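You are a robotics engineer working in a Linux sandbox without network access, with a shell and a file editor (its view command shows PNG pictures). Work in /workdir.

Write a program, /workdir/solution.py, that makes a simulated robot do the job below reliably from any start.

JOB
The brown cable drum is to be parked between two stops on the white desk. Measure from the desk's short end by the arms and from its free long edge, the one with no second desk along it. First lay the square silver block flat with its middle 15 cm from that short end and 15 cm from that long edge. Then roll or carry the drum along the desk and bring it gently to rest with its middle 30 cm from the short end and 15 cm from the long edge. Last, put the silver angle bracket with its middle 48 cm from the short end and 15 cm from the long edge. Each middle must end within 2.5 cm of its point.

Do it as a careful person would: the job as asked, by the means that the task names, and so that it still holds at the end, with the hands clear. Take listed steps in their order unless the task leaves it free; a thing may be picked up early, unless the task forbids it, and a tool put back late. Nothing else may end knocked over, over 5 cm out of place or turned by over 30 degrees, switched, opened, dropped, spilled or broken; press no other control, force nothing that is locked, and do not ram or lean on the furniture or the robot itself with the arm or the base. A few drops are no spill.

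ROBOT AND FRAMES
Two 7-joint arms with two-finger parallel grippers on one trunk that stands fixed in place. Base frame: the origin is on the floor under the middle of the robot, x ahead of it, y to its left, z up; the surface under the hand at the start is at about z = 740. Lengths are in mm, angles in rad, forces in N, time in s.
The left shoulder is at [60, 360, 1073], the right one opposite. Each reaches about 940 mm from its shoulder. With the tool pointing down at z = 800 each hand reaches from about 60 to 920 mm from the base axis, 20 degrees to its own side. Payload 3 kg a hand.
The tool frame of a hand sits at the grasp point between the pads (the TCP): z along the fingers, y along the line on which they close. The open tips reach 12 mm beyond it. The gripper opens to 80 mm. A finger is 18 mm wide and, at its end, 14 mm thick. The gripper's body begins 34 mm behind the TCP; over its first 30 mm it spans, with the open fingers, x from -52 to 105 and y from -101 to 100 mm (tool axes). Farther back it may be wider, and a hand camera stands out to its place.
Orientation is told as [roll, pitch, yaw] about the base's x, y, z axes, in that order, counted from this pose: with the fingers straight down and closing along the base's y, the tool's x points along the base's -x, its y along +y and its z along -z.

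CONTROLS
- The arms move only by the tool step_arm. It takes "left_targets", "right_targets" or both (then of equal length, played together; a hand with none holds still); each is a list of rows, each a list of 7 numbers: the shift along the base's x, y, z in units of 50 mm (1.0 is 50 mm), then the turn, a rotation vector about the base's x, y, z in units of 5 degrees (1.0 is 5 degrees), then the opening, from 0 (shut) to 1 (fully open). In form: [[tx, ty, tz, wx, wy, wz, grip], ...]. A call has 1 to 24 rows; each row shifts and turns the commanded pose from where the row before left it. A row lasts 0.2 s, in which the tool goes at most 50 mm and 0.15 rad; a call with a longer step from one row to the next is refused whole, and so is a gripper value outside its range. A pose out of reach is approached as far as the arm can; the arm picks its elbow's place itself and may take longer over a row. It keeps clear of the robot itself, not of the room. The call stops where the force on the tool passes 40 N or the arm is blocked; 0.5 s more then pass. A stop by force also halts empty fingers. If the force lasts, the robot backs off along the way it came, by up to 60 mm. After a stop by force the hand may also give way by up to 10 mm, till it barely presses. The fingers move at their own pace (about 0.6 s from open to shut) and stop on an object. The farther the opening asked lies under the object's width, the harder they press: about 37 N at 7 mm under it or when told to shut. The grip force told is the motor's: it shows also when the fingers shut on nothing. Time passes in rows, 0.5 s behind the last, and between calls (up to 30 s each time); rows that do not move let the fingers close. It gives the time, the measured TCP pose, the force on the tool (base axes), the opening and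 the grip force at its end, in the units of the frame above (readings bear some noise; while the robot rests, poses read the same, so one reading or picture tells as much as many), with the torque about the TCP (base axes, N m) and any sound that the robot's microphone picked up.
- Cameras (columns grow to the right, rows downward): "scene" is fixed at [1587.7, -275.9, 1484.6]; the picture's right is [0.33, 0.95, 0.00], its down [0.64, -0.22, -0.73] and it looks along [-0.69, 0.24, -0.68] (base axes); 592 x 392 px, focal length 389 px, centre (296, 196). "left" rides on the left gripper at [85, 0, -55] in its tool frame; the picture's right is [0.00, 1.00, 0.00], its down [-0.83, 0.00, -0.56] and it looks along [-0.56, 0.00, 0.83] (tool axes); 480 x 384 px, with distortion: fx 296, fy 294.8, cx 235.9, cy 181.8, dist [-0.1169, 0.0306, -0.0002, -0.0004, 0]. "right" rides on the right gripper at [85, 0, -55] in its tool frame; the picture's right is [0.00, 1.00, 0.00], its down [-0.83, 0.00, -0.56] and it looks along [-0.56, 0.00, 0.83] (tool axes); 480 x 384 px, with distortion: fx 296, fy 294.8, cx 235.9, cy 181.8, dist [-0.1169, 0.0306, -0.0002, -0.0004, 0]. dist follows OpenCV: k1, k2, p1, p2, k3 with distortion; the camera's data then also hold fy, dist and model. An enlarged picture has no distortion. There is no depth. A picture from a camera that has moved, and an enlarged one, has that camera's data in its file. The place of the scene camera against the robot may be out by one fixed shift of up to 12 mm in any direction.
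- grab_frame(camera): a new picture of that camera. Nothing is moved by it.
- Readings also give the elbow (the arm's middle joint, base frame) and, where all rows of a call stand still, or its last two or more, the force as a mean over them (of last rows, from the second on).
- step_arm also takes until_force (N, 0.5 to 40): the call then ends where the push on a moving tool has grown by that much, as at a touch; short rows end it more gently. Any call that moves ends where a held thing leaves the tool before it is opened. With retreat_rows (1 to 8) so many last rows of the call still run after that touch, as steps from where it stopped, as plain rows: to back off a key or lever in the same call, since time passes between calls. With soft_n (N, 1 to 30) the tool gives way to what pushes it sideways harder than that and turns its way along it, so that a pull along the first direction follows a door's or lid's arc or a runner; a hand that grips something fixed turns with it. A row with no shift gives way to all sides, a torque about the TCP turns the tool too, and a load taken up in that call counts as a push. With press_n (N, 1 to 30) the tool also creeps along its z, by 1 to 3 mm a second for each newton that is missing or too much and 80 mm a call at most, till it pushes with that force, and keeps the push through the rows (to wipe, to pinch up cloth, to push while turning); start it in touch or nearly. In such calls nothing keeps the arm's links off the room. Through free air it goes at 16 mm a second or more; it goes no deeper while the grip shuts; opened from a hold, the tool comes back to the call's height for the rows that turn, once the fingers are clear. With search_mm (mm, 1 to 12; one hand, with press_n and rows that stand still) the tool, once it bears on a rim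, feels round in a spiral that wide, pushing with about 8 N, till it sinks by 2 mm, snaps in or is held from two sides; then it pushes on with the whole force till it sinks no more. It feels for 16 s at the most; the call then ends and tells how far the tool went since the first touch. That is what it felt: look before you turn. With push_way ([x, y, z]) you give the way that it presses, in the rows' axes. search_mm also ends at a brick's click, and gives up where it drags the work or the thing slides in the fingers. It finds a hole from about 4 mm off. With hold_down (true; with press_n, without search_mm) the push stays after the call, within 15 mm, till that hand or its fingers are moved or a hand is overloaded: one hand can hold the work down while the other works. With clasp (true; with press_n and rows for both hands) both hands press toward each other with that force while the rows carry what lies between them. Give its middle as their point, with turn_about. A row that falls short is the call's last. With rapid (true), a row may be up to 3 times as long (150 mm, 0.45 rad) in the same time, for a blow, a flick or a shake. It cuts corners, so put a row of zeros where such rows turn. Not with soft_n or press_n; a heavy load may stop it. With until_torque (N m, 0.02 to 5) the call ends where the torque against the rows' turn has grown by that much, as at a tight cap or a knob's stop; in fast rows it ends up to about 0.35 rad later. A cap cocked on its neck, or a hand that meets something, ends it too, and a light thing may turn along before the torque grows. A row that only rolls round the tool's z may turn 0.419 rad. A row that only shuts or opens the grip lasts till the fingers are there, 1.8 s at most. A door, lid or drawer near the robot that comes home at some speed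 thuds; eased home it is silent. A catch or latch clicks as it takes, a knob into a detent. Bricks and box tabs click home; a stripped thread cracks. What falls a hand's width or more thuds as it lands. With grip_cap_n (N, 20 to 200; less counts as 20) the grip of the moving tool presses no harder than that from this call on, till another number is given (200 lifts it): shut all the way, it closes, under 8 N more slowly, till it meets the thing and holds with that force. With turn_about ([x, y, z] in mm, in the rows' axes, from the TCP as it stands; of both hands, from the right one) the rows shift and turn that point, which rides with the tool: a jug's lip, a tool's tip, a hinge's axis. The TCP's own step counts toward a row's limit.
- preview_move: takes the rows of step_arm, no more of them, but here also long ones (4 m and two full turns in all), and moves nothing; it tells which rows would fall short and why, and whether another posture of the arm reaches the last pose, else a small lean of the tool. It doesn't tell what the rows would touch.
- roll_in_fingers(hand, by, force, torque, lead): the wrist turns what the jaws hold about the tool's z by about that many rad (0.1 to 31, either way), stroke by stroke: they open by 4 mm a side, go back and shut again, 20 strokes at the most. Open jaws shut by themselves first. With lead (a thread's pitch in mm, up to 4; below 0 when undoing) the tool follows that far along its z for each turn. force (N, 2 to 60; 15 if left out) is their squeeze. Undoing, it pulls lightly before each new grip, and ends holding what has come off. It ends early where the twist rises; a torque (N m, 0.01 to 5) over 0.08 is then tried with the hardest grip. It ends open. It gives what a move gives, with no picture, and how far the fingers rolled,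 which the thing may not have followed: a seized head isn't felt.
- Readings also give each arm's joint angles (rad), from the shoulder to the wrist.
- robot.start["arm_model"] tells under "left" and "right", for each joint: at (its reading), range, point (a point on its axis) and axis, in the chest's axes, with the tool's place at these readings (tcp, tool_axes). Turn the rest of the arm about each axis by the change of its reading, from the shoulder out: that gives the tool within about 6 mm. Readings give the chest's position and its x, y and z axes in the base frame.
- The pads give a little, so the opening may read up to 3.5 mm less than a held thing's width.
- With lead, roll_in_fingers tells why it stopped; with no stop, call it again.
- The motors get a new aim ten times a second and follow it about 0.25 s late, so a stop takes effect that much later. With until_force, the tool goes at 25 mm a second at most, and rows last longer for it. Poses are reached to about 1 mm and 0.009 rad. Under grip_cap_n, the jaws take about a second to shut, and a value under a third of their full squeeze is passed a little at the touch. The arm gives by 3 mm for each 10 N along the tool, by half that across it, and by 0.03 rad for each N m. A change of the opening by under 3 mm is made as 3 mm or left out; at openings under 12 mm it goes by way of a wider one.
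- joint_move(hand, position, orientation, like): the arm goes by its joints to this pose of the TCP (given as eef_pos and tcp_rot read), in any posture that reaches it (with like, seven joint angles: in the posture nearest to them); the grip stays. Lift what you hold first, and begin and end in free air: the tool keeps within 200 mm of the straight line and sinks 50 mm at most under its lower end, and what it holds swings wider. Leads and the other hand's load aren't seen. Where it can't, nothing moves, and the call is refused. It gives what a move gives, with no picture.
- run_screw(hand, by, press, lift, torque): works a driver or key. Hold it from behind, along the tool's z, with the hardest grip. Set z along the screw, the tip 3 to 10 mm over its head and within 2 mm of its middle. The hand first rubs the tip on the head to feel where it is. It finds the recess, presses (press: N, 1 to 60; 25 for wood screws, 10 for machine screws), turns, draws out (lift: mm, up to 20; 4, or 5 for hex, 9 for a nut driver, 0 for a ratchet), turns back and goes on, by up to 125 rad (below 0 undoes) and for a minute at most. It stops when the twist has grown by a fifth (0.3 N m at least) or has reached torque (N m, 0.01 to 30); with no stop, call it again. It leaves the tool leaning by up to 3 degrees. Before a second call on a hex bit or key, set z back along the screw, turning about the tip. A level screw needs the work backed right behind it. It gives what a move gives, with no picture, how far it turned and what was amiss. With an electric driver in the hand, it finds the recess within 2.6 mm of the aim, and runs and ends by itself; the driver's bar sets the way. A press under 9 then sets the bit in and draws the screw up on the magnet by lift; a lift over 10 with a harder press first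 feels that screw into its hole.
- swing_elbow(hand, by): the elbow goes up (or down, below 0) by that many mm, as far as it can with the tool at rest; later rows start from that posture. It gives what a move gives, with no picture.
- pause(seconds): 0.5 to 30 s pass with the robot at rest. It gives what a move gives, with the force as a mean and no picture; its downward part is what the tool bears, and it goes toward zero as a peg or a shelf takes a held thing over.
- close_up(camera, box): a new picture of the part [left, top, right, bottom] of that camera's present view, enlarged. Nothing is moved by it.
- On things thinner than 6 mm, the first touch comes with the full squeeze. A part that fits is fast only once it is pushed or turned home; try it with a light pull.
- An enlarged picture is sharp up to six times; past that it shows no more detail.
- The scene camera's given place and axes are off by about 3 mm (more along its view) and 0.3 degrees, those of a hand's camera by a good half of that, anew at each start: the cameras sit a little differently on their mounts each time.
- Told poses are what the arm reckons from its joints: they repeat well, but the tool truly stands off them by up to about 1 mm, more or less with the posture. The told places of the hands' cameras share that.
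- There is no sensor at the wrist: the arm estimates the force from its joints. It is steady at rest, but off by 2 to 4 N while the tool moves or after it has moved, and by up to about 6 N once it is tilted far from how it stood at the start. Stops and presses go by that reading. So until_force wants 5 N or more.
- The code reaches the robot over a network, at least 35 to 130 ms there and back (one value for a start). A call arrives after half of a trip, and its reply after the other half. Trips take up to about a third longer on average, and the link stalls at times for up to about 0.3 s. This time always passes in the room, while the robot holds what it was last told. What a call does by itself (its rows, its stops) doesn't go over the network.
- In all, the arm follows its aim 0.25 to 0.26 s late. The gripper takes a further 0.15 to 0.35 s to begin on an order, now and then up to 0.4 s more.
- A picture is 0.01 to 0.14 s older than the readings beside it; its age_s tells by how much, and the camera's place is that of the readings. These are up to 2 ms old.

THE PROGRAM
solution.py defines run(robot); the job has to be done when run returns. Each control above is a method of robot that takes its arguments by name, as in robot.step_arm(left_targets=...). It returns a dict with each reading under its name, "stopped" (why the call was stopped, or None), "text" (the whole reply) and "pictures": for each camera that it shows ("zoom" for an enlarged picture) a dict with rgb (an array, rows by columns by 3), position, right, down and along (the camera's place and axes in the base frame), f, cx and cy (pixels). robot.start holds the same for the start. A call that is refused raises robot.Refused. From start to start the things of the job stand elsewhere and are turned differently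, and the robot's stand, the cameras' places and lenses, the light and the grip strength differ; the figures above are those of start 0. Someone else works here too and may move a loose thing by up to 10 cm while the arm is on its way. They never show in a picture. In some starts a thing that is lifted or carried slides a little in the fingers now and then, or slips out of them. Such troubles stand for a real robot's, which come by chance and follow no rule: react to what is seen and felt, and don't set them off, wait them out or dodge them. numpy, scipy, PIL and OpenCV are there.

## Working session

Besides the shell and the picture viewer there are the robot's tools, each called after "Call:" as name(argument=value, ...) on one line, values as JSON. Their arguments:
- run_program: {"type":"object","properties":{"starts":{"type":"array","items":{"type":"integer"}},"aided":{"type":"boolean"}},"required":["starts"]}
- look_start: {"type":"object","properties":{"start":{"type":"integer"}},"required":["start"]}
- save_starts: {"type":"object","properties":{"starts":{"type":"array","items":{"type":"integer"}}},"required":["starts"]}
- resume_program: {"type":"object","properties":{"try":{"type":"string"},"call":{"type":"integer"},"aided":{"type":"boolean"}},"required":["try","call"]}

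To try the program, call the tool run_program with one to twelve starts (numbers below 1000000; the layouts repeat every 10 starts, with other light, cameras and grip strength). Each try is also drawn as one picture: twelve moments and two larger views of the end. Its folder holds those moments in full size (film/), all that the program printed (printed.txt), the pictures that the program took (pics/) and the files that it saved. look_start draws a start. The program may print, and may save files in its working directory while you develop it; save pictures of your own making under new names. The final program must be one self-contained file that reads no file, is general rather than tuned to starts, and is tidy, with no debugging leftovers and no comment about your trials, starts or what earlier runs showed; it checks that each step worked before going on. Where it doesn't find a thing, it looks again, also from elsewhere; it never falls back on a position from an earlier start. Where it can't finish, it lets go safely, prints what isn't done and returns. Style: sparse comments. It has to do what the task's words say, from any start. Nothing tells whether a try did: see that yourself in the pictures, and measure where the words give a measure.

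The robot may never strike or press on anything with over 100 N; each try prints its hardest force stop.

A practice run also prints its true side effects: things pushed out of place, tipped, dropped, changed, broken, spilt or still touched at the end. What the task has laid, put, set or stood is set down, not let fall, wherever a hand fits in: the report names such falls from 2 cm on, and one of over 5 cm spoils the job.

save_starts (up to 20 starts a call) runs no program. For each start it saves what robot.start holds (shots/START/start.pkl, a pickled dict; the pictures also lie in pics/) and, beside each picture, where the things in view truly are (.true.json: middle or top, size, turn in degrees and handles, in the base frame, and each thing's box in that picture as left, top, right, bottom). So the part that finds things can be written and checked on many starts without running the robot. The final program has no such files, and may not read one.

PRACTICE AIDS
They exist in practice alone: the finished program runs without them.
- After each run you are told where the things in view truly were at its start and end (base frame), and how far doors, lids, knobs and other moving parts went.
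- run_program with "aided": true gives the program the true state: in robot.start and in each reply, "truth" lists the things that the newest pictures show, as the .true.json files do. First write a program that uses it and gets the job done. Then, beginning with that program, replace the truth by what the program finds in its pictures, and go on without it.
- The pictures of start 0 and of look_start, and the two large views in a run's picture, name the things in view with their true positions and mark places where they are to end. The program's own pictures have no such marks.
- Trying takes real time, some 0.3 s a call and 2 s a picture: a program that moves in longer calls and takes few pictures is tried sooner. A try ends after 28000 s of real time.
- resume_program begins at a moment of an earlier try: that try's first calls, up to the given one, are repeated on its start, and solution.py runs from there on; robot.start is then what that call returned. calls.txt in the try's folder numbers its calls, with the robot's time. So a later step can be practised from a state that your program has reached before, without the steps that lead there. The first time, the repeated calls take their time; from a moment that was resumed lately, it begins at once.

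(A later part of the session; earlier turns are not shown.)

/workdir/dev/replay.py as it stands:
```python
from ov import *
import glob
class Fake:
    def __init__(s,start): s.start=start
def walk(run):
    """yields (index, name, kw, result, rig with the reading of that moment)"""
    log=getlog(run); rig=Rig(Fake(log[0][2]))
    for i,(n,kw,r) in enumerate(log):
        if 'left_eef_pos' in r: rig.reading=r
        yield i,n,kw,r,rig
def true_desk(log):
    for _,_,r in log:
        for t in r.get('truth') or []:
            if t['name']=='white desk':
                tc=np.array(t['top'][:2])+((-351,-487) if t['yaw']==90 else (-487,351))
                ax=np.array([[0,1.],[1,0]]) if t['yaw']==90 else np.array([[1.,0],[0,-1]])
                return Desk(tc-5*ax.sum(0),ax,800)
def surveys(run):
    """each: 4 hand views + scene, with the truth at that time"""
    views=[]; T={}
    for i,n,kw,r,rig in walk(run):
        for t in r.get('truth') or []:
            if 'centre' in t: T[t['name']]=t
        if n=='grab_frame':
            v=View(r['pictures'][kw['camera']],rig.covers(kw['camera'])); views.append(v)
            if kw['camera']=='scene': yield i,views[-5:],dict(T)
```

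```bash
cd /workdir && grep -E "PLAN|fit |>>>" runs/024_start756/notes.txt | cut -c1-260; echo; grep -E "PLAN|>>>" runs/024_start2016/notes.txt | cut -c1-260
```

```text
    fit cable drum n=1 reach=105 at [775.0, 130.0] -> [847.8, 104.5] yaw=91 score=0.26 err=[-5.2, 3.5] dyaw=0.8 z=838.0 tilt=0
    fit cable drum n=1 reach=105 at [836.0, 119.0] -> [849.4, 104.6] yaw=90 score=0.77 err=[-3.6, 3.6] dyaw=0.0 z=838.0 tilt=0
    fit cable drum n=1 reach=105 at [835.0, 96.0] -> [852.9, 100.4] yaw=90 score=0.71 err=[-0.1, -0.6] dyaw=0.0 z=838.0 tilt=0
    fit cable drum n=1 reach=105 at [864.0, 103.0] -> [856.7, 100.9] yaw=89 score=0.69 err=[3.7, -0.1] dyaw=-1.1 z=838.0 tilt=0
    fit cable drum n=1 reach=105 at [849.0, 105.0] -> [850.5, 104.6] yaw=91 score=0.83 err=[-2.5, 3.6] dyaw=1.1 z=838.0 tilt=0
    fit motor mount block n=2 reach=40 at [790.0, -70.0] -> [799.5, -70.0] yaw=33 score=0.48 err=[-2.5, 8.0] dyaw=-0.6 z=748.0 tilt=0
    fit angle bracket n=2 reach=40 at [790.0, -70.0] -> [800.8, -83.9] yaw=304 score=0.37 err=[53.8, -411.9] dyaw=-110.5 z=765.0 tilt=0
    fit motor mount block n=1 reach=40 at [745.0, 330.0] -> [746.8, 328.2] yaw=55 score=0.38 err=[-55.2, 406.2] dyaw=20.8 z=748.0 tilt=0
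    fit angle bracket n=1 reach=40 at [745.0, 330.0] -> [745.5, 331.0] yaw=55 score=0.76 err=[-1.5, 3.0] dyaw=0.5 z=765.0 tilt=0
    fit motor mount block n=2 reach=40 at [935.0, -145.0] -> [931.8, -133.0] yaw=24 score=0.17 err=[129.8, -55.0] dyaw=-10.0 z=748.0 tilt=0
    fit angle bracket n=2 reach=40 at [935.0, -145.0] -> [931.9, -140.4] yaw=294 score=0.17 err=[184.9, -468.4] dyaw=-121.4 z=765.0 tilt=0
    fit motor mount block n=1 reach=40 at [560.0, -465.0] -> [559.0, -465.0] yaw=0 score=0.47 err=[-243.0, -387.0] dyaw=-34.0 z=748.0 tilt=0
    fit angle bracket n=1 reach=40 at [560.0, -465.0] -> [555.0, -466.0] yaw=271 score=0.37 err=[-192.0, -794.0] dyaw=-143.9 z=765.0 tilt=0
    fit motor mount block n=2 reach=40 at [790.0, -70.0] -> [799.5, -70.0] yaw=33 score=0.48 err=[-2.5, 8.0] dyaw=-0.6 z=748.0 tilt=0
    fit angle bracket n=2 reach=40 at [790.0, -70.0] -> [800.4, -84.5] yaw=303 score=0.38 err=[53.4, -412.5] dyaw=-111.6 z=765.0 tilt=0
    fit motor mount block n=1 reach=40 at [790.0, -70.0] -> [803.5, -79.6] yaw=34 score=0.82 err=[1.5, -1.6] dyaw=0.5 z=748.0 tilt=0
    fit angle bracket n=1 reach=40 at [790.0, -70.0] -> [809.2, -80.6] yaw=36 score=0.45 err=[62.2, -408.6] dyaw=-18.6 z=765.0 tilt=0
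  PLAN block right open=66 pick=[803.0, -80.0, 756.0] [0.0, -10.0, 34.0] place=[694.0, -338.0, 756.0] [0.0, -10.0, 0.0] via=[] cost=0.8 clutter=[[935.0, -145.0]] corner=[538.2, -492.3] yaw=90.2
    fit motor mount block n=1 reach=30 at [804.0, -80.0] -> [802.4, -79.6] yaw=34 score=0.91 err=[0.4, -1.6] dyaw=0.1 z=748.0 tilt=0
    fit motor mount block n=1 reach=30 at [802.0, -80.0] -> [791.6, -48.2] yaw=41 score=0.29 err=[-31.4, -28.2] dyaw=2.9 z=748.0 tilt=0
>>> Looking again: the block is no longer where it was.
    fit cable drum n=1 reach=105 at [773.0, 131.0] -> [847.1, 104.5] yaw=90 score=0.26 err=[-5.9, 3.5] dyaw=0.0 z=838.0 tilt=0
    fit cable drum n=1 reach=105 at [839.0, 117.0] -> [851.1, 103.9] yaw=91 score=0.79 err=[-1.9, 2.9] dyaw=1.1 z=838.0 tilt=0
    fit cable drum n=1 reach=105 at [843.0, 90.0] -> [852.6, 99.4] yaw=90 score=0.84 err=[-0.4, -1.6] dyaw=0.0 z=838.0 tilt=0
    fit cable drum n=1 reach=105 at [864.0, 103.0] -> [857.7, 100.8] yaw=90 score=0.70 err=[4.7, -0.2] dyaw=0.0 z=838.0 tilt=0
    fit cable drum n=2 reach=105 at [853.0, 99.0] -> [851.5, 103.2] yaw=91 score=0.76 err=[-1.5, 2.2] dyaw=1.1 z=838.0 tilt=0
    fit motor mount block n=1 reach=40 at [743.0, 331.0] -> [747.4, 329.0] yaw=56 score=0.38 err=[-79.6, 337.0] dyaw=17.9 z=748.0 tilt=0
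    fit angle bracket n=1 reach=40 at [743.0, 331.0] -> [745.8, 330.9] yaw=55 score=0.76 err=[-1.2, 2.9] dyaw=0.5 z=765.0 tilt=0
    fit motor mount block n=2 reach=40 at [939.0, -138.0] -> [950.9, -127.8] yaw=15 score=0.17 err=[123.9, -119.8] dyaw=-23.0 z=748.0 tilt=0
    fit angle bracket n=2 reach=40 at [939.0, -138.0] -> [931.6, -138.4] yaw=294 score=0.17 err=[184.6, -466.4] dyaw=-120.6 z=765.0 tilt=0
    fit motor mount block n=1 reach=40 at [814.0, -9.0] -> [825.9, -11.4] yaw=39 score=0.66 err=[-1.1, -3.4] dyaw=1.4 z=748.0 tilt=0
    fit angle bracket n=1 reach=40 at [814.0, -9.0] -> [819.1, 27.3] yaw=39 score=0.42 err=[72.1, -300.7] dyaw=-16.4 z=765.0 tilt=0
    fit motor mount block n=1 reach=40 at [561.0, -465.0] -> [558.7, -465.1] yaw=-1 score=0.46 err=[-268.3, -457.1] dyaw=-39.1 z=748.0 tilt=0
    fit angle bracket n=1 reach=40 at [561.0, -465.0] -> [554.6, -465.7] yaw=270 score=0.37 err=[-192.4, -793.7] dyaw=-145.0 z=765.0 tilt=0
  PLAN drum left open=80 pick=[851.0, 116.0, 912.0] [4.0, -30.0, -89.0] place=[851.0, 206.0, 912.0] [4.0, -30.0, -90.0] via=[] cost=3.7 clutter=[[939.0, -138.0]] corner=[538.2, -492.3] yaw=90.2
    fit cable drum n=1 reach=63 at [852.0, 103.0] -> [853.3, 99.7] yaw=90 score=0.83 err=[0.3, -1.3] dyaw=0.0 z=838.0 tilt=0
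    fit cable drum n=1 reach=63 at [851.0, 193.0] -> [851.2, 197.4] yaw=91 score=0.78 err=[0.2, 0.4] dyaw=1.1 z=838.0 tilt=0
>>> The drum stands 416 mm from its point.
  PLAN block right open=66 pick=[824.0, -13.0, 757.0] [0.0, -20.0, 39.0] place=[695.0, -340.0, 757.0] [0.0, -20.0, 90.0] via=[] cost=4.2 clutter=[[939.0, -138.0]] corner=[538.2, -492.3] yaw=90.2
    fit angle bracket n=1 reach=30 at [746.0, 331.0] -> [747.3, 325.8] yaw=54 score=0.84 err=[0.3, -2.2] dyaw=-0.6 z=765.0 tilt=0
    fit motor mount block n=1 reach=30 at [826.0, -11.0] -> [827.4, -9.9] yaw=37 score=0.91 err=[0.4, -1.9] dyaw=-0.5 z=748.0 tilt=0
    fit motor mount block n=1 reach=30 at [827.0, -10.0] -> [827.4, -9.9] yaw=39 score=0.87 err=[0.4, -1.9] dyaw=0.6 z=748.0 tilt=0
    fit motor mount block n=1 reach=30 at [695.0, -338.0] -> [695.2, -337.8] yaw=0 score=0.78 err=[0.2, -1.8] dyaw=-1.0 z=748.0 tilt=0
>>> The block stands 1 mm from its point.
  PLAN drum left open=80 pick=[851.0, 210.0, 912.0] [0.0, -30.0, -89.0] place=[694.0, -175.0, 912.0] [0.0, -30.0, -90.0] via=[] cost=2.4 clutter=[[939.0, -138.0]] corner=[538.2, -492.3] yaw=90.2
    fit cable drum n=1 reach=63 at [851.0, 197.0] -> [851.2, 194.6] yaw=90 score=0.77 err=[0.2, -2.4] dyaw=0.0 z=838.0 tilt=0
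    fit motor mount block n=1 reach=30 at [695.0, -338.0] -> [700.6, -323.8] yaw=0 score=0.79 err=[5.6, 12.2] dyaw=-1.0 z=748.0 tilt=0
>>> Looking again: the drum has slid in the fingers.
    fit cable drum n=1 reach=105 at [767.0, 76.0] -> [663.1, 111.3] yaw=150 score=0.16 err=[-74.9, 119.3] dyaw=60.0 z=840.0 tilt=35
    fit cable drum n=1 reach=105 at [732.0, -9.0] -> [737.0, -3.4] yaw=90 score=0.83 err=[-1.0, 4.6] dyaw=0.0 z=840.0 tilt=35
    fit cable drum n=1 reach=105 at [734.0, 0.0] -> [738.1, -9.4] yaw=90 score=0.83 err=[0.1, -1.4] dyaw=0.0 z=840.0 tilt=35
    fit cable drum n=1 reach=105 at [744.0, -5.0] -> [741.5, -6.7] yaw=89 score=0.72 err=[3.5, 1.3] dyaw=-1.1 z=840.0 tilt=35
    fit cable drum n=2 reach=105 at [738.0, -9.0] -> [738.1, -7.7] yaw=90 score=0.79 err=[0.1, 0.3] dyaw=0.0 z=840.0 tilt=35
    fit motor mount block n=1 reach=40 at [690.0, -339.0] -> [695.5, -338.9] yaw=0 score=0.84 err=[0.5, -2.9] dyaw=-1.0 z=748.0 tilt=0
    fit angle bracket n=1 reach=40 at [690.0, -339.0] -> [684.1, -336.5] yaw=271 score=0.41 err=[-62.9, -664.5] dyaw=-143.9 z=765.0 tilt=0
    fit motor mount block n=1 reach=40 at [748.0, 331.0] -> [747.4, 328.7] yaw=56 score=0.39 err=[52.4, 664.7] dyaw=-35.1 z=748.0 tilt=0
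    fit angle bracket n=1 reach=40 at [748.0, 331.0] -> [745.8, 330.9] yaw=55 score=0.75 err=[-1.2, 2.9] dyaw=0.5 z=765.0 tilt=0
    fit motor mount block n=1 reach=40 at [934.0, -143.0] -> [950.4, -127.4] yaw=15 score=0.24 err=[255.4, 208.6] dyaw=14.0 z=748.0 tilt=0
    fit angle bracket n=1 reach=40 at [934.0, -143.0] -> [955.2, -120.8] yaw=18 score=0.20 err=[208.2, -448.8] dyaw=-36.6 z=765.0 tilt=0
    fit motor mount block n=1 reach=40 at [566.0, -465.0] -> [559.1, -464.7] yaw=0 score=0.48 err=[-135.9, -128.7] dyaw=-1.0 z=748.0 tilt=0
    fit angle bracket n=1 reach=40 at [566.0, -465.0] -> [554.4, -441.8] yaw=89 score=0.40 err=[-192.6, -769.8] dyaw=33.9 z=765.0 tilt=0
  PLAN drum right open=80 pick=[738.0, -8.0, 909.0] [0.0, 0.0, 90.0] place=[694.0, -188.0, 909.0] [0.0, 0.0, 90.0] via=[] cost=0.3 clutter=[[934.0, -143.0]] corner=[538.2, -492.3] yaw=90.2
    fit cable drum n=1 reach=63 at [738.0, -8.0] -> [738.1, -13.3] yaw=90 score=0.83 err=[0.1, -5.3] dyaw=0.0 z=840.0 tilt=35
    fit angle bracket n=1 reach=30 at [746.0, 331.0] -> [747.3, 327.2] yaw=54 score=0.83 err=[0.3, -0.8] dyaw=-0.6 z=765.0 tilt=0
    fit cable drum n=1 reach=63 at [738.0, -13.0] -> [738.1, -4.2] yaw=90 score=0.82 err=[0.1, -2.2] dyaw=0.0 z=840.0 tilt=39
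  PLAN drum right open=80 pick=[738.0, -4.0, 909.0] [0.0, 0.0, 90.0] place=[694.0, -188.0, 909.0] [0.0, 0.0, 90.0] via=[] cost=0.3 clutter=[[934.0, -143.0]] corner=[538.2, -492.3] yaw=90.2
    fit cable drum n=1 reach=63 at [738.0, -4.0] -> [738.1, -5.2] yaw=90 score=0.81 err=[0.1, -3.2] dyaw=0.0 z=840.0 tilt=39
    fit angle bracket n=1 reach=30 at [747.0, 327.0] -> [747.7, 327.8] yaw=54 score=0.86 err=[0.7, -0.2] dyaw=-0.6 z=765.0 tilt=0
    fit cable drum n=1 reach=63 at [694.0, -188.0] -> [694.1, -174.8] yaw=90 score=0.82 err=[0.1, -0.8] dyaw=0.0 z=840.0 tilt=46
>>> The drum stands 13 mm from its point.
  PLAN drum right open=80 pick=[694.0, -175.0, 909.0] [0.0, 0.0, 90.0] place=[694.0, -188.0, 909.0] [0.0, 0.0, 90.0] via=[] cost=0.2 clutter=[[934.0, -143.0]] corner=[538.2, -492.3] yaw=90.2
    fit cable drum n=1 reach=63 at [694.0, -175.0] -> [694.1, -178.0] yaw=91 score=0.78 err=[0.1, -4.0] dyaw=1.1 z=840.0 tilt=46
    fit angle bracket n=1 reach=30 at [748.0, 328.0] -> [747.8, 327.8] yaw=53 score=0.84 err=[0.8, -0.2] dyaw=-1.7 z=765.0 tilt=0
    fit cable drum n=1 reach=63 at [694.0, -178.0] -> [695.1, -177.3] yaw=90 score=0.87 err=[1.1, -2.3] dyaw=0.0 z=838.0 tilt=45
  PLAN drum right open=80 pick=[695.0, -177.0, 909.0] [0.0, 0.0, 90.0] place=[694.0, -188.0, 909.0] [0.0, 0.0, 90.0] via=[] cost=0.2 clutter=[[934.0, -143.0]] corner=[538.2, -492.3] yaw=90.2
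    fit cable drum n=1 reach=63 at [695.0, -177.0] -> [694.1, -177.3] yaw=90 score=0.84 err=[0.1, -2.3] dyaw=0.0 z=838.0 tilt=45
    fit angle bracket n=1 reach=30 at [748.0, 328.0] -> [747.2, 328.4] yaw=54 score=0.84 err=[0.2, 0.4] dyaw=-0.6 z=765.0 tilt=0
    fit cable drum n=1 reach=63 at [694.0, -188.0] -> [695.1, -186.0] yaw=90 score=0.86 err=[1.1, -1.0] dyaw=0.0 z=838.0 tilt=45
>>> The drum stands 2 mm from its point.
  PLAN bracket left open=36 pick=[733.0, 309.0, 767.0] [0.0, 0.0, -36.0] place=[670.0, -8.0, 767.0] [0.0, 0.0, -90.0] via=[] cost=0.6 clutter=[[934.0, -143.0]] corner=[538.2, -492.3] yaw=90.2
    fit angle bracket n=1 reach=30 at [747.0, 328.0] -> [748.7, 329.8] yaw=54 score=0.90 err=[1.7, 1.8] dyaw=-0.6 z=765.0 tilt=0
    fit angle bracket n=1 reach=30 at [749.0, 330.0] -> [746.5, 330.4] yaw=54 score=0.81 err=[-0.5, 2.4] dyaw=-0.6 z=765.0 tilt=0
    fit angle bracket n=1 reach=30 at [693.0, -8.0] -> [695.0, -9.6] yaw=0 score=0.69 err=[1.0, 1.4] dyaw=0.0 z=765.0 tilt=0
>>> The bracket stands 2 mm from its point.
    fit angle bracket n=1 reach=30 at [695.0, -10.0] -> [695.3, -9.6] yaw=-1 score=0.71 err=[1.3, 1.4] dyaw=-1.1 z=765.0 tilt=0
    fit cable drum n=1 reach=63 at [695.0, -186.0] -> [695.1, -188.1] yaw=90 score=0.86 err=[1.1, -3.1] dyaw=0.0 z=838.0 tilt=45
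    fit motor mount block n=1 reach=30 at [696.0, -339.0] -> [695.5, -338.3] yaw=1 score=0.91 err=[0.5, -2.3] dyaw=0.1 z=748.0 tilt=0
>>> Done.

  PLAN block right open=66 pick=[799.0, -80.0, 756.0] [0.0, -10.0, 34.0] place=[694.0, -336.0, 756.0] [0.0, -10.0, 0.0] via=[] cost=1.0 clutter=[[930.0, -140.0], [1095.0, 165.0], [1035.0, 200.0]] corner=[538.9, -490.7] yaw=90.2
>>> Looking again: the block is no longer where it was.
  PLAN drum left open=80 pick=[851.0, 101.0, 910.0] [-8.0, 10.0, 90.0] place=[851.0, 191.0, 910.0] [-8.0, 10.0, 90.0] via=[] cost=3.8 clutter=[[935.0, -137.0], [1100.0, 158.0], [1034.0, 203.0]] corner=[538.9, -490.7] yaw=90.2
>>> The drum stands 409 mm from its point.
  PLAN block right open=66 pick=[792.0, 10.0, 756.0] [0.0, -10.0, 33.0] place=[694.0, -336.0, 756.0] [0.0, -10.0, 0.0] via=[] cost=1.6 clutter=[[935.0, -137.0], [1100.0, 158.0], [1034.0, 203.0]] corner=[538.9, -490.7] yaw=90.2
>>> The block stands 2 mm from its point.
  PLAN drum left open=80 pick=[854.0, 204.0, 912.0] [0.0, -30.0, -89.0] place=[695.0, -173.0, 912.0] [0.0, -30.0, -90.0] via=[] cost=2.5 clutter=[[935.0, -137.0], [1100.0, 158.0], [1034.0, 203.0]] corner=[538.9, -490.7] yaw=90.2
>>> The drum stands 4 mm from its point.
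  PLAN bracket left open=36 pick=[732.0, 304.0, 767.0] [0.0, 0.0, -34.0] place=[671.0, -6.0, 767.0] [0.0, 0.0, -90.0] via=[] cost=0.7 clutter=[[935.0, -137.0], [1100.0, 158.0], [1034.0, 203.0]] corner=[538.9, -490.7] yaw=90.2
>>> The bracket stands 2 mm from its point.
>>> Done.
```

View /workdir/runs/024_start756/film.png

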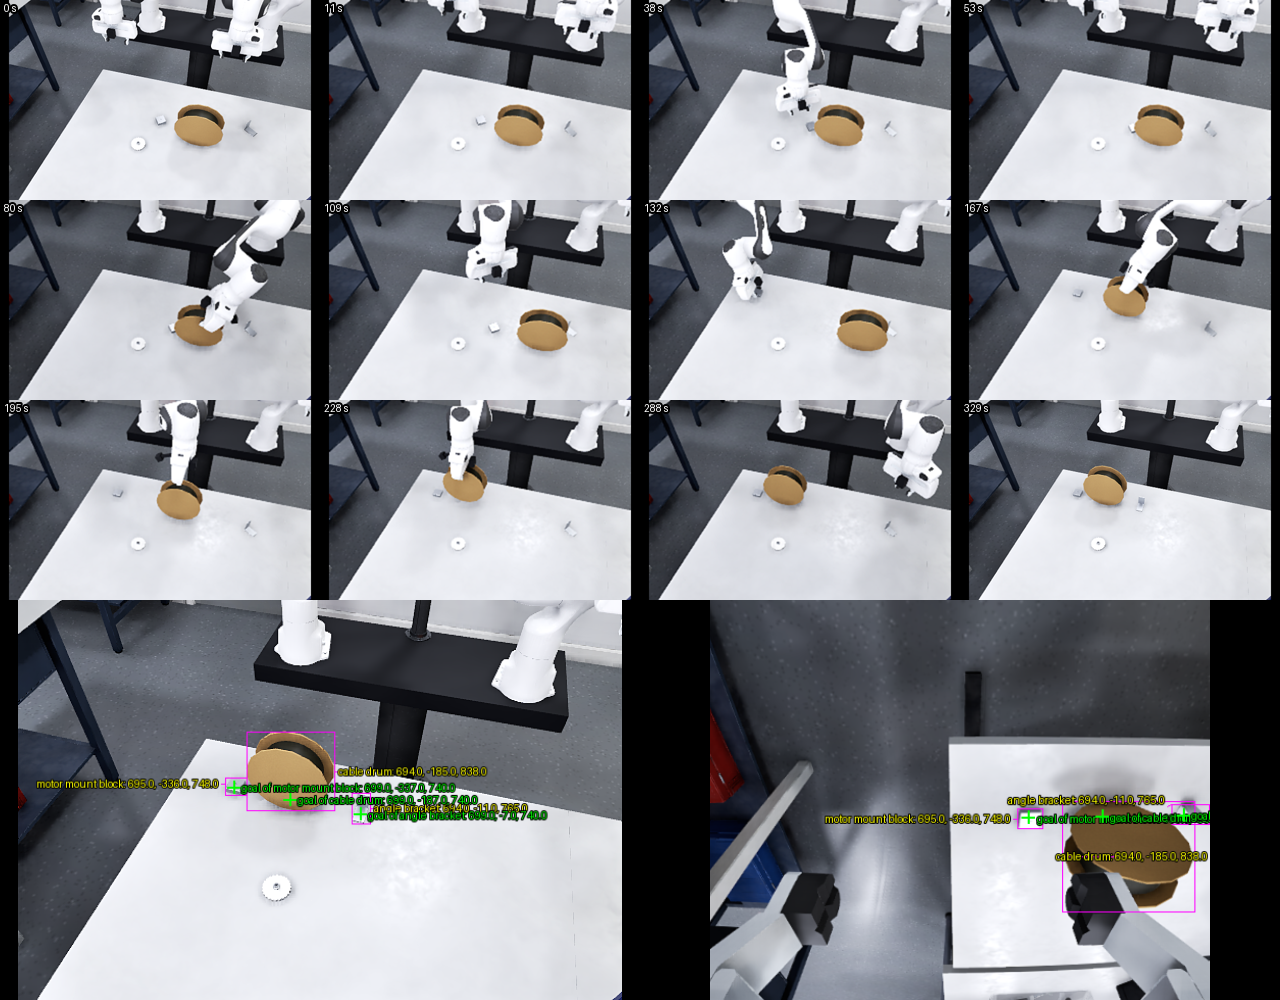

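Call:
run_program(starts=[31410,52731,77772,90413,120554,233335,341876,455007,568128,679249,781366,892483], aided=true)

```text
start 31410: the program ran to its end; ended at 117 s after 74 calls; force stops 0; side effects: none; picture: runs/025_start31410/film.png
truly, at the start (base frame, mm): motor mount block middle [622.0, -146.0, 748.0], turned -13.0 degrees; white desk top [900.0, 100.0, 740.0], turned 90.0 degrees; cable drum middle [707.0, 99.0, 838.0], turned 90.0 degrees; angle bracket middle [649.0, 286.0, 765.0], turned 135.0 degrees; nylon gear middle [950.0, -241.0, 747.0], turned 90.0 degrees
truly, at the end (base frame, mm): motor mount block middle [698.0, -234.0, 748.0], turned 0.0 degrees; white desk top [900.0, 100.0, 740.0], turned 90.0 degrees; cable drum middle [699.0, -87.0, 838.0], turned 91.0 degrees; angle bracket middle [697.0, 95.0, 765.0], turned 90.0 degrees
The block stands 4 mm from its point.
The drum stands 3 mm from its point.
The bracket stands 1 mm from its point.
Done.

start 52731: the program ran to its end; ended at 153 s after 96 calls; force stops 0; side effects: none; picture: runs/025_start52731/film.png
truly, at the start (base frame, mm): motor mount block middle [693.0, -136.0, 748.0], turned -47.0 degrees; white desk top [900.0, 0.0, 740.0], turned 90.0 degrees; cable drum middle [725.0, 66.0, 838.0], turned 90.0 degrees; angle bracket middle [670.0, 335.0, 765.0], turned -46.0 degrees
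truly, at the end (base frame, mm): motor mount block middle [700.0, -335.0, 748.0], turned 0.0 degrees; white desk top [900.0, 0.0, 740.0], turned 90.0 degrees; cable drum middle [699.0, -185.0, 838.0], turned 90.0 degrees; angle bracket middle [700.0, -2.0, 765.0], turned -90.0 degrees
Looking again: the block is no longer where it was.
The block stands 2 mm from its point.
The drum stands 0 mm from its point.
The bracket stands 1 mm from its point.
Done.

start 77772: the program ran to its end; ended at 150 s after 86 calls; force stops 0; side effects: none; picture: runs/025_start77772/film.png
truly, at the start (base frame, mm): motor mount block middle [571.0, 15.0, 748.0], turned 46.0 degrees; white desk top [700.0, -250.0, 740.0], turned 0.0 degrees; cable drum middle [617.0, -363.0, 838.0], turned 0.0 degrees; angle bracket middle [861.0, -183.0, 765.0], turned -62.0 degrees; nylon gear middle [383.0, -300.0, 747.0], turned 0.0 degrees
truly, at the end (base frame, mm): motor mount block middle [364.0, -49.0, 748.0], turned 90.0 degrees; white desk top [700.0, -250.0, 740.0], turned 0.0 degrees; cable drum middle [514.0, -49.0, 838.0], turned 0.0 degrees; angle bracket middle [689.0, -48.0, 765.0], turned 74.0 degrees; nylon gear middle [383.0, -300.0, 747.0], turned 0.0 degrees
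The block stands 2 mm from its point.
The drum stands 0 mm from its point.
The bracket stands 1 mm from its point.
Done.

start 90413: the program ran to its end; ended at 136 s after 82 calls; force stops 0; side effects: none; picture: runs/025_start90413/film.png
truly, at the start (base frame, mm): motor mount block middle [598.0, 86.0, 748.0], turned 60.0 degrees; white desk top [900.0, 0.0, 740.0], turned 90.0 degrees; cable drum middle [845.0, 146.0, 838.0], turned 90.0 degrees; angle bracket middle [690.0, 242.0, 765.0], turned 159.0 degrees
truly, at the end (base frame, mm): motor mount block middle [696.0, -334.0, 748.0], turned 90.0 degrees; white desk top [900.0, 0.0, 740.0], turned 90.0 degrees; cable drum middle [696.0, -187.0, 838.0], turned 90.0 degrees; angle bracket middle [696.0, -5.0, 765.0], turned 90.0 degrees
The block stands 1 mm from its point.
The drum stands 1 mm from its point.
The bracket stands 1 mm from its point.
Done.

start 120554: the program ran to its end; ended at 199 s after 119 calls; force stops 0; side effects: none; picture: runs/025_start120554/film.png
truly, at the start (base frame, mm): motor mount block middle [456.0, -18.0, 748.0], turned -159.0 degrees; white desk top [700.0, -200.0, 740.0], turned 0.0 degrees; cable drum middle [642.0, -28.0, 838.0], turned 0.0 degrees; angle bracket middle [779.0, 115.0, 765.0], turned 62.0 degrees; nylon gear middle [450.0, -185.0, 747.0], turned 0.0 degrees
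truly, at the end (base frame, mm): motor mount block middle [368.0, 10.0, 748.0], turned -173.0 degrees; white desk top [700.0, -200.0, 740.0], turned 0.0 degrees; cable drum middle [511.0, 5.0, 838.0], turned 0.0 degrees; angle bracket middle [690.0, 6.0, 765.0], turned 180.0 degrees
Looking again: the block is no longer where it was.
Looking again: a move was stopped (stopped in row 12 (left hand): the held thing left the tool; the commanded pose is now the measured one).
The drum stands 1 mm from its point.
The bracket stands 2 mm from its point.
Done.

start 233335: the program ran to its end; ended at 212 s after 135 calls; force stops 0; side effects: none; picture: runs/025_start233335/film.png
truly, at the start (base frame, mm): motor mount block middle [663.0, 18.0, 748.0], turned 129.0 degrees; white desk top [950.0, -50.0, 740.0], turned 90.0 degrees; cable drum middle [748.0, 18.0, 838.0], turned 90.0 degrees; angle bracket middle [698.0, 339.0, 765.0], turned -71.0 degrees
truly, at the end (base frame, mm): motor mount block middle [746.0, -386.0, 748.0], turned 90.0 degrees; white desk top [950.0, -50.0, 740.0], turned 90.0 degrees; cable drum middle [747.0, -234.0, 838.0], turned 90.0 degrees; angle bracket middle [746.0, -57.0, 765.0], turned -89.0 degrees
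Looking again: a move was stopped (stopped in row 7 (right hand): the held thing left the tool; the commanded pose is now the measured one).
Looking again: a move was stopped (stopped in row 8 (right hand): the held thing left the tool; the commanded pose is now the measured one).
The block stands 1 mm from its point.
The drum stands 1 mm from its point.
The bracket stands 2 mm from its point.
Done.

start 341876: the program ran to its end; ended at 212 s after 143 calls; force stops 0; side effects: none; picture: runs/025_start341876/film.png
truly, at the start (base frame, mm): motor mount block middle [802.0, -78.0, 748.0], turned -56.0 degrees; white desk top [900.0, 0.0, 740.0], turned 90.0 degrees; cable drum middle [853.0, 101.0, 838.0], turned 90.0 degrees; angle bracket middle [747.0, 328.0, 765.0], turned -35.0 degrees
truly, at the end (base frame, mm): motor mount block middle [700.0, -336.0, 748.0], turned -90.0 degrees; white desk top [900.0, 0.0, 740.0], turned 90.0 degrees; cable drum middle [694.0, -185.0, 840.0], turned 91.0 degrees; angle bracket middle [698.0, -8.0, 765.0], turned -90.0 degrees
The block stands 2 mm from its point.
Looking again: the drum has slid in the fingers.
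Looking again: the drum has slid in the fingers.
The drum stands 3 mm from its point.
The bracket stands 2 mm from its point.
Done.

start 455007: the program ran to its end; ended at 232 s after 158 calls; force stops 0; side effects: none; picture: runs/025_start455007/film.png
truly, at the start (base frame, mm): motor mount block middle [688.0, -245.0, 748.0], turned 67.0 degrees; white desk top [900.0, 0.0, 740.0], turned 90.0 degrees; cable drum middle [779.0, -78.0, 838.0], turned 90.0 degrees; angle bracket middle [743.0, 400.0, 765.0], turned -51.0 degrees
truly, at the end (base frame, mm): motor mount block middle [696.0, -336.0, 748.0], turned 90.0 degrees; cable drum middle [696.0, -189.0, 838.0], turned 90.0 degrees; angle bracket middle [695.0, -8.0, 765.0], turned -89.0 degrees
Looking again: the block is no longer where it was.
Looking again: a move was stopped (stopped in row 9 (right hand): the held thing left the tool; the commanded pose is now the measured one).
The block stands 1 mm from its point.
Looking again: the drum has slid in the fingers.
The drum stands 1 mm from its point.
The bracket stands 2 mm from its point.
Done.

start 568128: the program ran to its end; ended at 235 s after 152 calls; force stops 0; side effects: none; picture: runs/025_start568128/film.png
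truly, at the start (base frame, mm): motor mount block middle [539.0, -56.0, 748.0], turned -100.0 degrees; white desk top [700.0, -200.0, 740.0], turned 0.0 degrees; cable drum middle [750.0, -64.0, 838.0], turned 0.0 degrees; angle bracket middle [756.0, 20.0, 765.0], turned 126.0 degrees; nylon gear middle [360.0, -250.0, 747.0], turned 0.0 degrees
truly, at the end (base frame, mm): motor mount block middle [365.0, 2.0, 748.0], turned -90.0 degrees; white desk top [700.0, -200.0, 740.0], turned 0.0 degrees; cable drum middle [507.0, 3.0, 840.0], turned 0.0 degrees; angle bracket middle [690.0, 1.0, 765.0], turned 30.0 degrees
Looking again: a move was stopped (stopped in row 3 (left hand): the held thing left the tool; the commanded pose is now the measured one).
Looking again: a move was stopped (stopped in row 1 (left hand): the held thing left the tool; the commanded pose is now the measured one).
The block stands 1 mm from its point.
The drum stands 4 mm from its point.
The bracket stands 1 mm from its point.
Done.

start 679249: the program ran to its end; ended at 400 s after 262 calls; force stops 0; side effects: none; picture: runs/025_start679249/film.png
truly, at the start (base frame, mm): motor mount block middle [580.0, -188.0, 748.0], turned -170.0 degrees; white desk top [700.0, -150.0, 740.0], turned 0.0 degrees; cable drum middle [828.0, -380.0, 838.0], turned 0.0 degrees; angle bracket middle [650.0, -109.0, 765.0], turned 64.0 degrees; nylon gear middle [450.0, -338.0, 747.0], turned 0.0 degrees
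truly, at the end (base frame, mm): motor mount block middle [368.0, 53.0, 748.0], turned -180.0 degrees; white desk top [700.0, -150.0, 740.0], turned 0.0 degrees; cable drum middle [515.0, 53.0, 838.0], turned 0.0 degrees; angle bracket middle [695.0, 51.0, 765.0], turned 59.0 degrees; nylon gear middle [450.0, -338.0, 747.0], turned 0.0 degrees
truly, parts that move: blue tool box lid turns from 0 (shut) to 100 (open) degrees: -0 at the start, -0 to -0 on the way, -0 at the end
Looking again: the block is no longer where it was.
Looking again: a move was stopped (stopped in row 11 (right hand): the held thing left the tool; the commanded pose is now the measured one).
Looking again: a move was stopped (stopped in row 7 (left hand): the held thing left the tool; the commanded pose is now the measured one).
Looking again: a move was stopped (stopped in row 3 (left hand): the held thing left the tool; the commanded pose is now the measured one).
The block stands 2 mm from its point.
Looking again: the drum has slid in the fingers.
The drum stands 1 mm from its point.
The bracket stands 2 mm from its point.
Done.

start 781366: the program ran to its end; ended at 138 s after 85 calls; force stops 0; side effects: none; picture: runs/025_start781366/film.png
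truly, at the start (base frame, mm): motor mount block middle [802.0, -78.0, 748.0], turned -56.0 degrees; white desk top [900.0, 0.0, 740.0], turned 90.0 degrees; cable drum middle [853.0, 101.0, 838.0], turned 90.0 degrees; angle bracket middle [747.0, 328.0, 765.0], turned -35.0 degrees
truly, at the end (base frame, mm): motor mount block middle [695.0, -337.0, 748.0], turned -89.0 degrees; white desk top [900.0, 0.0, 740.0], turned 90.0 degrees; cable drum middle [697.0, -187.0, 838.0], turned 90.0 degrees; angle bracket middle [695.0, -7.0, 765.0], turned -90.0 degrees
The block stands 1 mm from its point.
The drum stands 1 mm from its point.
The bracket stands 1 mm from its point.
Done.

start 892483: the program ran to its end; ended at 137 s after 81 calls; force stops 0; side effects: none; picture: runs/025_start892483/film.png
truly, at the start (base frame, mm): motor mount block middle [598.0, 86.0, 748.0], turned 60.0 degrees; white desk top [900.0, 0.0, 740.0], turned 90.0 degrees; cable drum middle [845.0, 146.0, 838.0], turned 90.0 degrees; angle bracket middle [690.0, 242.0, 765.0], turned 159.0 degrees
truly, at the end (base frame, mm): motor mount block middle [698.0, -337.0, 748.0], turned 90.0 degrees; white desk top [900.0, 0.0, 740.0], turned 90.0 degrees; cable drum middle [697.0, -188.0, 838.0], turned 90.0 degrees; angle bracket middle [696.0, -6.0, 765.0], turned 90.0 degrees
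The block stands 1 mm from its point.
The drum stands 2 mm from its point.
The bracket stands 2 mm from its point.
Done.
```

Call:
run_program(starts=[14140,27181,31622,47123,58874,61805,70716,86607,99998,101019,112355,138217], aided=true)

```text
start 14140: the program ran to its end; ended at 119 s after 75 calls; force stops 0; side effects: none; picture: runs/026_start14140/film.png
truly, at the start (base frame, mm): motor mount block middle [622.0, -146.0, 748.0], turned -13.0 degrees; white desk top [900.0, 100.0, 740.0], turned 90.0 degrees; cable drum middle [707.0, 99.0, 838.0], turned 90.0 degrees; angle bracket middle [649.0, 286.0, 765.0], turned 135.0 degrees; nylon gear middle [950.0, -241.0, 747.0], turned 90.0 degrees
truly, at the end (base frame, mm): motor mount block middle [696.0, -238.0, 748.0], turned -1.0 degrees; white desk top [900.0, 100.0, 740.0], turned 90.0 degrees; cable drum middle [694.0, -90.0, 840.0], turned 90.0 degrees; angle bracket middle [696.0, 93.0, 765.0], turned 90.0 degrees
The block stands 1 mm from its point.
The drum stands 1 mm from its point.
The bracket stands 2 mm from its point.
Done.

start 27181: the program ran to its end; ended at 207 s after 136 calls; force stops 0; side effects: none; picture: runs/026_start27181/film.png
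truly, at the start (base frame, mm): motor mount block middle [693.0, -136.0, 748.0], turned -47.0 degrees; white desk top [900.0, 0.0, 740.0], turned 90.0 degrees; cable drum middle [725.0, 66.0, 838.0], turned 90.0 degrees; angle bracket middle [670.0, 335.0, 765.0], turned -46.0 degrees
truly, at the end (base frame, mm): motor mount block middle [694.0, -336.0, 748.0], turned -90.0 degrees; white desk top [900.0, 0.0, 740.0], turned 90.0 degrees; cable drum middle [694.0, -185.0, 838.0], turned 90.0 degrees; angle bracket middle [693.0, -7.0, 765.0], turned -89.0 degrees
The block stands 2 mm from its point.
Looking again: the drum has slid in the fingers.
Looking again: the drum has slid in the fingers.
The drum stands 2 mm from its point.
The bracket stands 1 mm from its point.
Done.

start 31622: the program ran to its end; ended at 175 s after 112 calls; force stops 0; side effects: none; picture: runs/026_start31622/film.png
truly, at the start (base frame, mm): motor mount block middle [571.0, 15.0, 748.0], turned 46.0 degrees; white desk top [700.0, -250.0, 740.0], turned 0.0 degrees; cable drum middle [617.0, -363.0, 838.0], turned 0.0 degrees; angle bracket middle [861.0, -183.0, 765.0], turned -62.0 degrees; nylon gear middle [383.0, -300.0, 747.0], turned 0.0 degrees
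truly, at the end (base frame, mm): motor mount block middle [363.0, -46.0, 748.0], turned 90.0 degrees; white desk top [700.0, -250.0, 740.0], turned 0.0 degrees; cable drum middle [512.0, -48.0, 840.0], turned 0.0 degrees; angle bracket middle [692.0, -44.0, 765.0], turned 75.0 degrees; nylon gear middle [383.0, -300.0, 747.0], turned 0.0 degrees
Looking again: the block is not in the fingers.
The block stands 1 mm from its point.
The drum stands 1 mm from its point.
The bracket stands 0 mm from its point.
Done.

start 47123: the program ran to its end; ended at 163 s after 103 calls; force stops 0; side effects: none; picture: runs/026_start47123/film.png
truly, at the start (base frame, mm): motor mount block middle [598.0, 86.0, 748.0], turned 60.0 degrees; white desk top [900.0, 0.0, 740.0], turned 90.0 degrees; cable drum middle [845.0, 146.0, 838.0], turned 90.0 degrees; angle bracket middle [690.0, 242.0, 765.0], turned 159.0 degrees
truly, at the end (base frame, mm): motor mount block middle [695.0, -336.0, 748.0], turned 90.0 degrees; white desk top [900.0, 0.0, 740.0], turned 90.0 degrees; cable drum middle [696.0, -185.0, 840.0], turned 90.0 degrees; angle bracket middle [695.0, -4.0, 765.0], turned 90.0 degrees
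Looking again: the block is no longer where it was.
The block stands 1 mm from its point.
The drum stands 0 mm from its point.
The bracket stands 1 mm from its point.
Done.

start 58874: the program ran to its end; ended at 149 s after 82 calls; force stops 0; side effects: none; picture: runs/026_start58874/film.png
truly, at the start (base frame, mm): motor mount block middle [456.0, -18.0, 748.0], turned -159.0 degrees; white desk top [700.0, -200.0, 740.0], turned 0.0 degrees; cable drum middle [642.0, -28.0, 838.0], turned 0.0 degrees; angle bracket middle [779.0, 115.0, 765.0], turned 62.0 degrees; nylon gear middle [450.0, -185.0, 747.0], turned 0.0 degrees
truly, at the end (base frame, mm): motor mount block middle [367.0, 1.0, 748.0], turned -179.0 degrees; white desk top [700.0, -200.0, 740.0], turned 0.0 degrees; cable drum middle [516.0, 1.0, 838.0], turned 0.0 degrees; angle bracket middle [693.0, 1.0, 765.0], turned -180.0 degrees
The block stands 1 mm from its point.
The drum stands 1 mm from its point.
The bracket stands 2 mm from its point.
Done.

start 61805: the program ran to its end; ended at 142 s after 80 calls; force stops 0; side effects: none; picture: runs/026_start61805/film.png
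truly, at the start (base frame, mm): motor mount block middle [663.0, 18.0, 748.0], turned 129.0 degrees; white desk top [950.0, -50.0, 740.0], turned 90.0 degrees; cable drum middle [748.0, 18.0, 838.0], turned 90.0 degrees; angle bracket middle [698.0, 339.0, 765.0], turned -71.0 degrees
truly, at the end (base frame, mm): motor mount block middle [745.0, -384.0, 748.0], turned 92.0 degrees; white desk top [950.0, -50.0, 740.0], turned 90.0 degrees; cable drum middle [746.0, -237.0, 838.0], turned 90.0 degrees; angle bracket middle [747.0, -57.0, 765.0], turned -90.0 degrees
The block stands 1 mm from its point.
The drum stands 1 mm from its point.
The bracket stands 1 mm from its point.
Done.

start 70716: the program ran to its end; ended at 145 s after 87 calls; force stops 0; side effects: none; picture: runs/026_start70716/film.png
truly, at the start (base frame, mm): motor mount block middle [802.0, -78.0, 748.0], turned -56.0 degrees; white desk top [900.0, 0.0, 740.0], turned 90.0 degrees; cable drum middle [853.0, 101.0, 838.0], turned 90.0 degrees; angle bracket middle [747.0, 328.0, 765.0], turned -35.0 degrees
truly, at the end (base frame, mm): motor mount block middle [697.0, -335.0, 748.0], turned -90.0 degrees; white desk top [900.0, 0.0, 740.0], turned 90.0 degrees; cable drum middle [698.0, -182.0, 838.0], turned 91.0 degrees; angle bracket middle [698.0, -3.0, 765.0], turned -90.0 degrees
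The block stands 3 mm from its point.
The drum stands 1 mm from its point.
The bracket stands 0 mm from its point.
Done.

start 86607: the program ran to its end; ended at 124 s after 77 calls; force stops 0; side effects: none; picture: runs/026_start86607/film.png
truly, at the start (base frame, mm): motor mount block middle [688.0, -245.0, 748.0], turned 67.0 degrees; white desk top [900.0, 0.0, 740.0], turned 90.0 degrees; cable drum middle [779.0, -78.0, 838.0], turned 90.0 degrees; angle bracket middle [743.0, 400.0, 765.0], turned -51.0 degrees
truly, at the end (base frame, mm): motor mount block middle [694.0, -334.0, 748.0], turned 90.0 degrees; white desk top [900.0, 0.0, 740.0], turned 90.0 degrees; cable drum middle [691.0, -182.0, 838.0], turned 91.0 degrees; angle bracket middle [692.0, -6.0, 765.0], turned -90.0 degrees
The block stands 1 mm from its point.
The drum stands 2 mm from its point.
The bracket stands 1 mm from its point.
Done.

start 99998: the program ran to its end; ended at 271 s after 168 calls; force stops 0; side effects: none; picture: runs/026_start99998/film.png
truly, at the start (base frame, mm): motor mount block middle [539.0, -56.0, 748.0], turned -100.0 degrees; white desk top [700.0, -200.0, 740.0], turned 0.0 degrees; cable drum middle [750.0, -64.0, 838.0], turned 0.0 degrees; angle bracket middle [756.0, 20.0, 765.0], turned 126.0 degrees; nylon gear middle [360.0, -250.0, 747.0], turned 0.0 degrees
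truly, at the end (base frame, mm): motor mount block middle [364.0, 4.0, 748.0], turned -91.0 degrees; white desk top [700.0, -200.0, 740.0], turned 0.0 degrees; cable drum middle [516.0, 2.0, 838.0], turned 0.0 degrees; angle bracket middle [693.0, 3.0, 765.0], turned 30.0 degrees
Looking again: the block is not in the fingers.
Looking again: a move was stopped (stopped in row 11 (left hand): the held thing left the tool; the commanded pose is now the measured one).
Looking again: a move was stopped (stopped in row 12 (left hand): the held thing left the tool; the commanded pose is now the measured one).
The block stands 2 mm from its point.
The drum stands 2 mm from its point.
The bracket stands 3 mm from its point.
Done.

start 101019: the program ran to its end; ended at 204 s after 145 calls; force stops 0; side effects: none; picture: runs/026_start101019/film.png
truly, at the start (base frame, mm): motor mount block middle [580.0, -188.0, 748.0], turned -170.0 degrees; white desk top [700.0, -150.0, 740.0], turned 0.0 degrees; cable drum middle [828.0, -380.0, 838.0], turned 0.0 degrees; angle bracket middle [650.0, -109.0, 765.0], turned 64.0 degrees; nylon gear middle [450.0, -338.0, 747.0], turned 0.0 degrees
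truly, at the end (base frame, mm): motor mount block middle [359.0, 55.0, 748.0], turned 180.0 degrees; white desk top [700.0, -150.0, 740.0], turned 0.0 degrees; cable drum middle [511.0, 54.0, 838.0], turned 0.0 degrees; angle bracket middle [690.0, 54.0, 765.0], turned 44.0 degrees; nylon gear middle [450.0, -338.0, 747.0], turned 0.0 degrees
truly, parts that move: blue tool box lid turns from 0 (shut) to 100 (open) degrees: -0 at the start, -0 to -0 on the way, -0 at the end
Looking again: the block is no longer where it was.
Looking again: a move was stopped (stopped in row 6 (right hand): the held thing left the tool; the commanded pose is now the measured one).
The block stands 2 mm from its point.
The drum stands 1 mm from its point.
The bracket stands 1 mm from its point.
Done.

start 112355: the program ran to its end; ended at 145 s after 85 calls; force stops 0; side effects: none; picture: runs/026_start112355/film.png
truly, at the start (base frame, mm): motor mount block middle [663.0, 18.0, 748.0], turned 129.0 degrees; white desk top [950.0, -50.0, 740.0], turned 90.0 degrees; cable drum middle [748.0, 18.0, 838.0], turned 90.0 degrees; angle bracket middle [698.0, 339.0, 765.0], turned -71.0 degrees
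truly, at the end (base frame, mm): motor mount block middle [746.0, -385.0, 748.0], turned 91.0 degrees; white desk top [950.0, -50.0, 740.0], turned 90.0 degrees; cable drum middle [746.0, -233.0, 838.0], turned 90.0 degrees; angle bracket middle [746.0, -59.0, 765.0], turned -90.0 degrees
The block stands 2 mm from its point.
The drum stands 2 mm from its point.
The bracket stands 2 mm from its point.
Done.

start 138217: the program ran to its end; ended at 120 s after 75 calls; force stops 0; side effects: none; picture: runs/026_start138217/film.png
truly, at the start (base frame, mm): motor mount block middle [688.0, -245.0, 748.0], turned 67.0 degrees; white desk top [900.0, 0.0, 740.0], turned 90.0 degrees; cable drum middle [779.0, -78.0, 838.0], turned 90.0 degrees; angle bracket middle [743.0, 400.0, 765.0], turned -51.0 degrees
truly, at the end (base frame, mm): motor mount block middle [694.0, -337.0, 748.0], turned 90.0 degrees; white desk top [900.0, 0.0, 740.0], turned 90.0 degrees; cable drum middle [693.0, -185.0, 838.0], turned 90.0 degrees; angle bracket middle [692.0, -4.0, 765.0], turned -90.0 degrees
The block stands 1 mm from its point.
The drum stands 2 mm from its point.
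The bracket stands 3 mm from its point.
Done.
```

```bash
cd /workdir/dev && cat t_rand.py && ls exp_*.py && nproc
```

```text
from ov import *
from replay import Fake,true_desk
import time
mode,seed0,n=sys.argv[1],int(sys.argv[2]),int(sys.argv[3])
RUNS=['014_start50','014_start51','014_start52','014_start53','014_start54','014_start55','014_start56','014_start57','014_start58','014_start49']
L=[]
for run in RUNS:
    log=getlog(run); T={}
    for _,_,r in log:
        for t in r.get('truth') or []: T.setdefault(t['name'],t)
    th={k:t for t in true_things({'truth':T.values()}) for k,s in SHAPES.items() if s is t.shape}
    L.append((log[0][2],true_desk(log),th,[Thing(OTHER,*T['nylon gear']['centre'][:2])]))
def free(t,others,desk,gap=2):
    return desk.holds(t.xy,45) and all(o.distance(t.skin()).min()>gap for o in others)
for seed in range(seed0,seed0+n):
    rng=np.random.default_rng(seed); start,desk,th,cl=L[seed%10]; th=dict(th)
    for name in (['block'] if mode=='block' else [rng.choice(list(th))] if mode=='any' else list(th)):
        for _ in range(200):
            t=th[name]; d=rng.uniform(40,100)*heading(rng.uniform(0,7)) if mode!='all' else rng.normal(0,90,2)
            t=replace(t,x=t.x+d[0],y=t.y+d[1],yaw=t.yaw+(rng.normal(0,0.2) if mode!='all' or name=='drum' else rng.uniform(0,7)))
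            if free(t,[o for k,o in th.items() if k!=name]+cl,desk): th[name]=t; break
    job=Job(Fake(start)); job.desk,job.things,job.clutter=desk,dict(th),cl
    line=[]; t0=time.time()
    try:
        for _ in range(8):
            steps=job.open_steps()
            if not steps: break
            name,plan=job.next_move(steps); job.things[name]=plan.target
            line.append(f"{name[:2]}{'' if job.miss(name)<1 else '*'}{plan.cost:.0f}")
        else: line.append('LOOP')
    except Trouble as e: line.append('FAIL '+str(e)[30:45]+' '+str({k:(*t.xy.round().tolist(),round(np.degrees(t.yaw))) for k,t in th.items()}))
    print(seed,*line,f'{time.time()-t0:.0f}s',flush=True)
exp_base.py
exp_elb.py
exp_fl.py
exp_rel.py
exp_roll.py
exp_roll2.py
2
```

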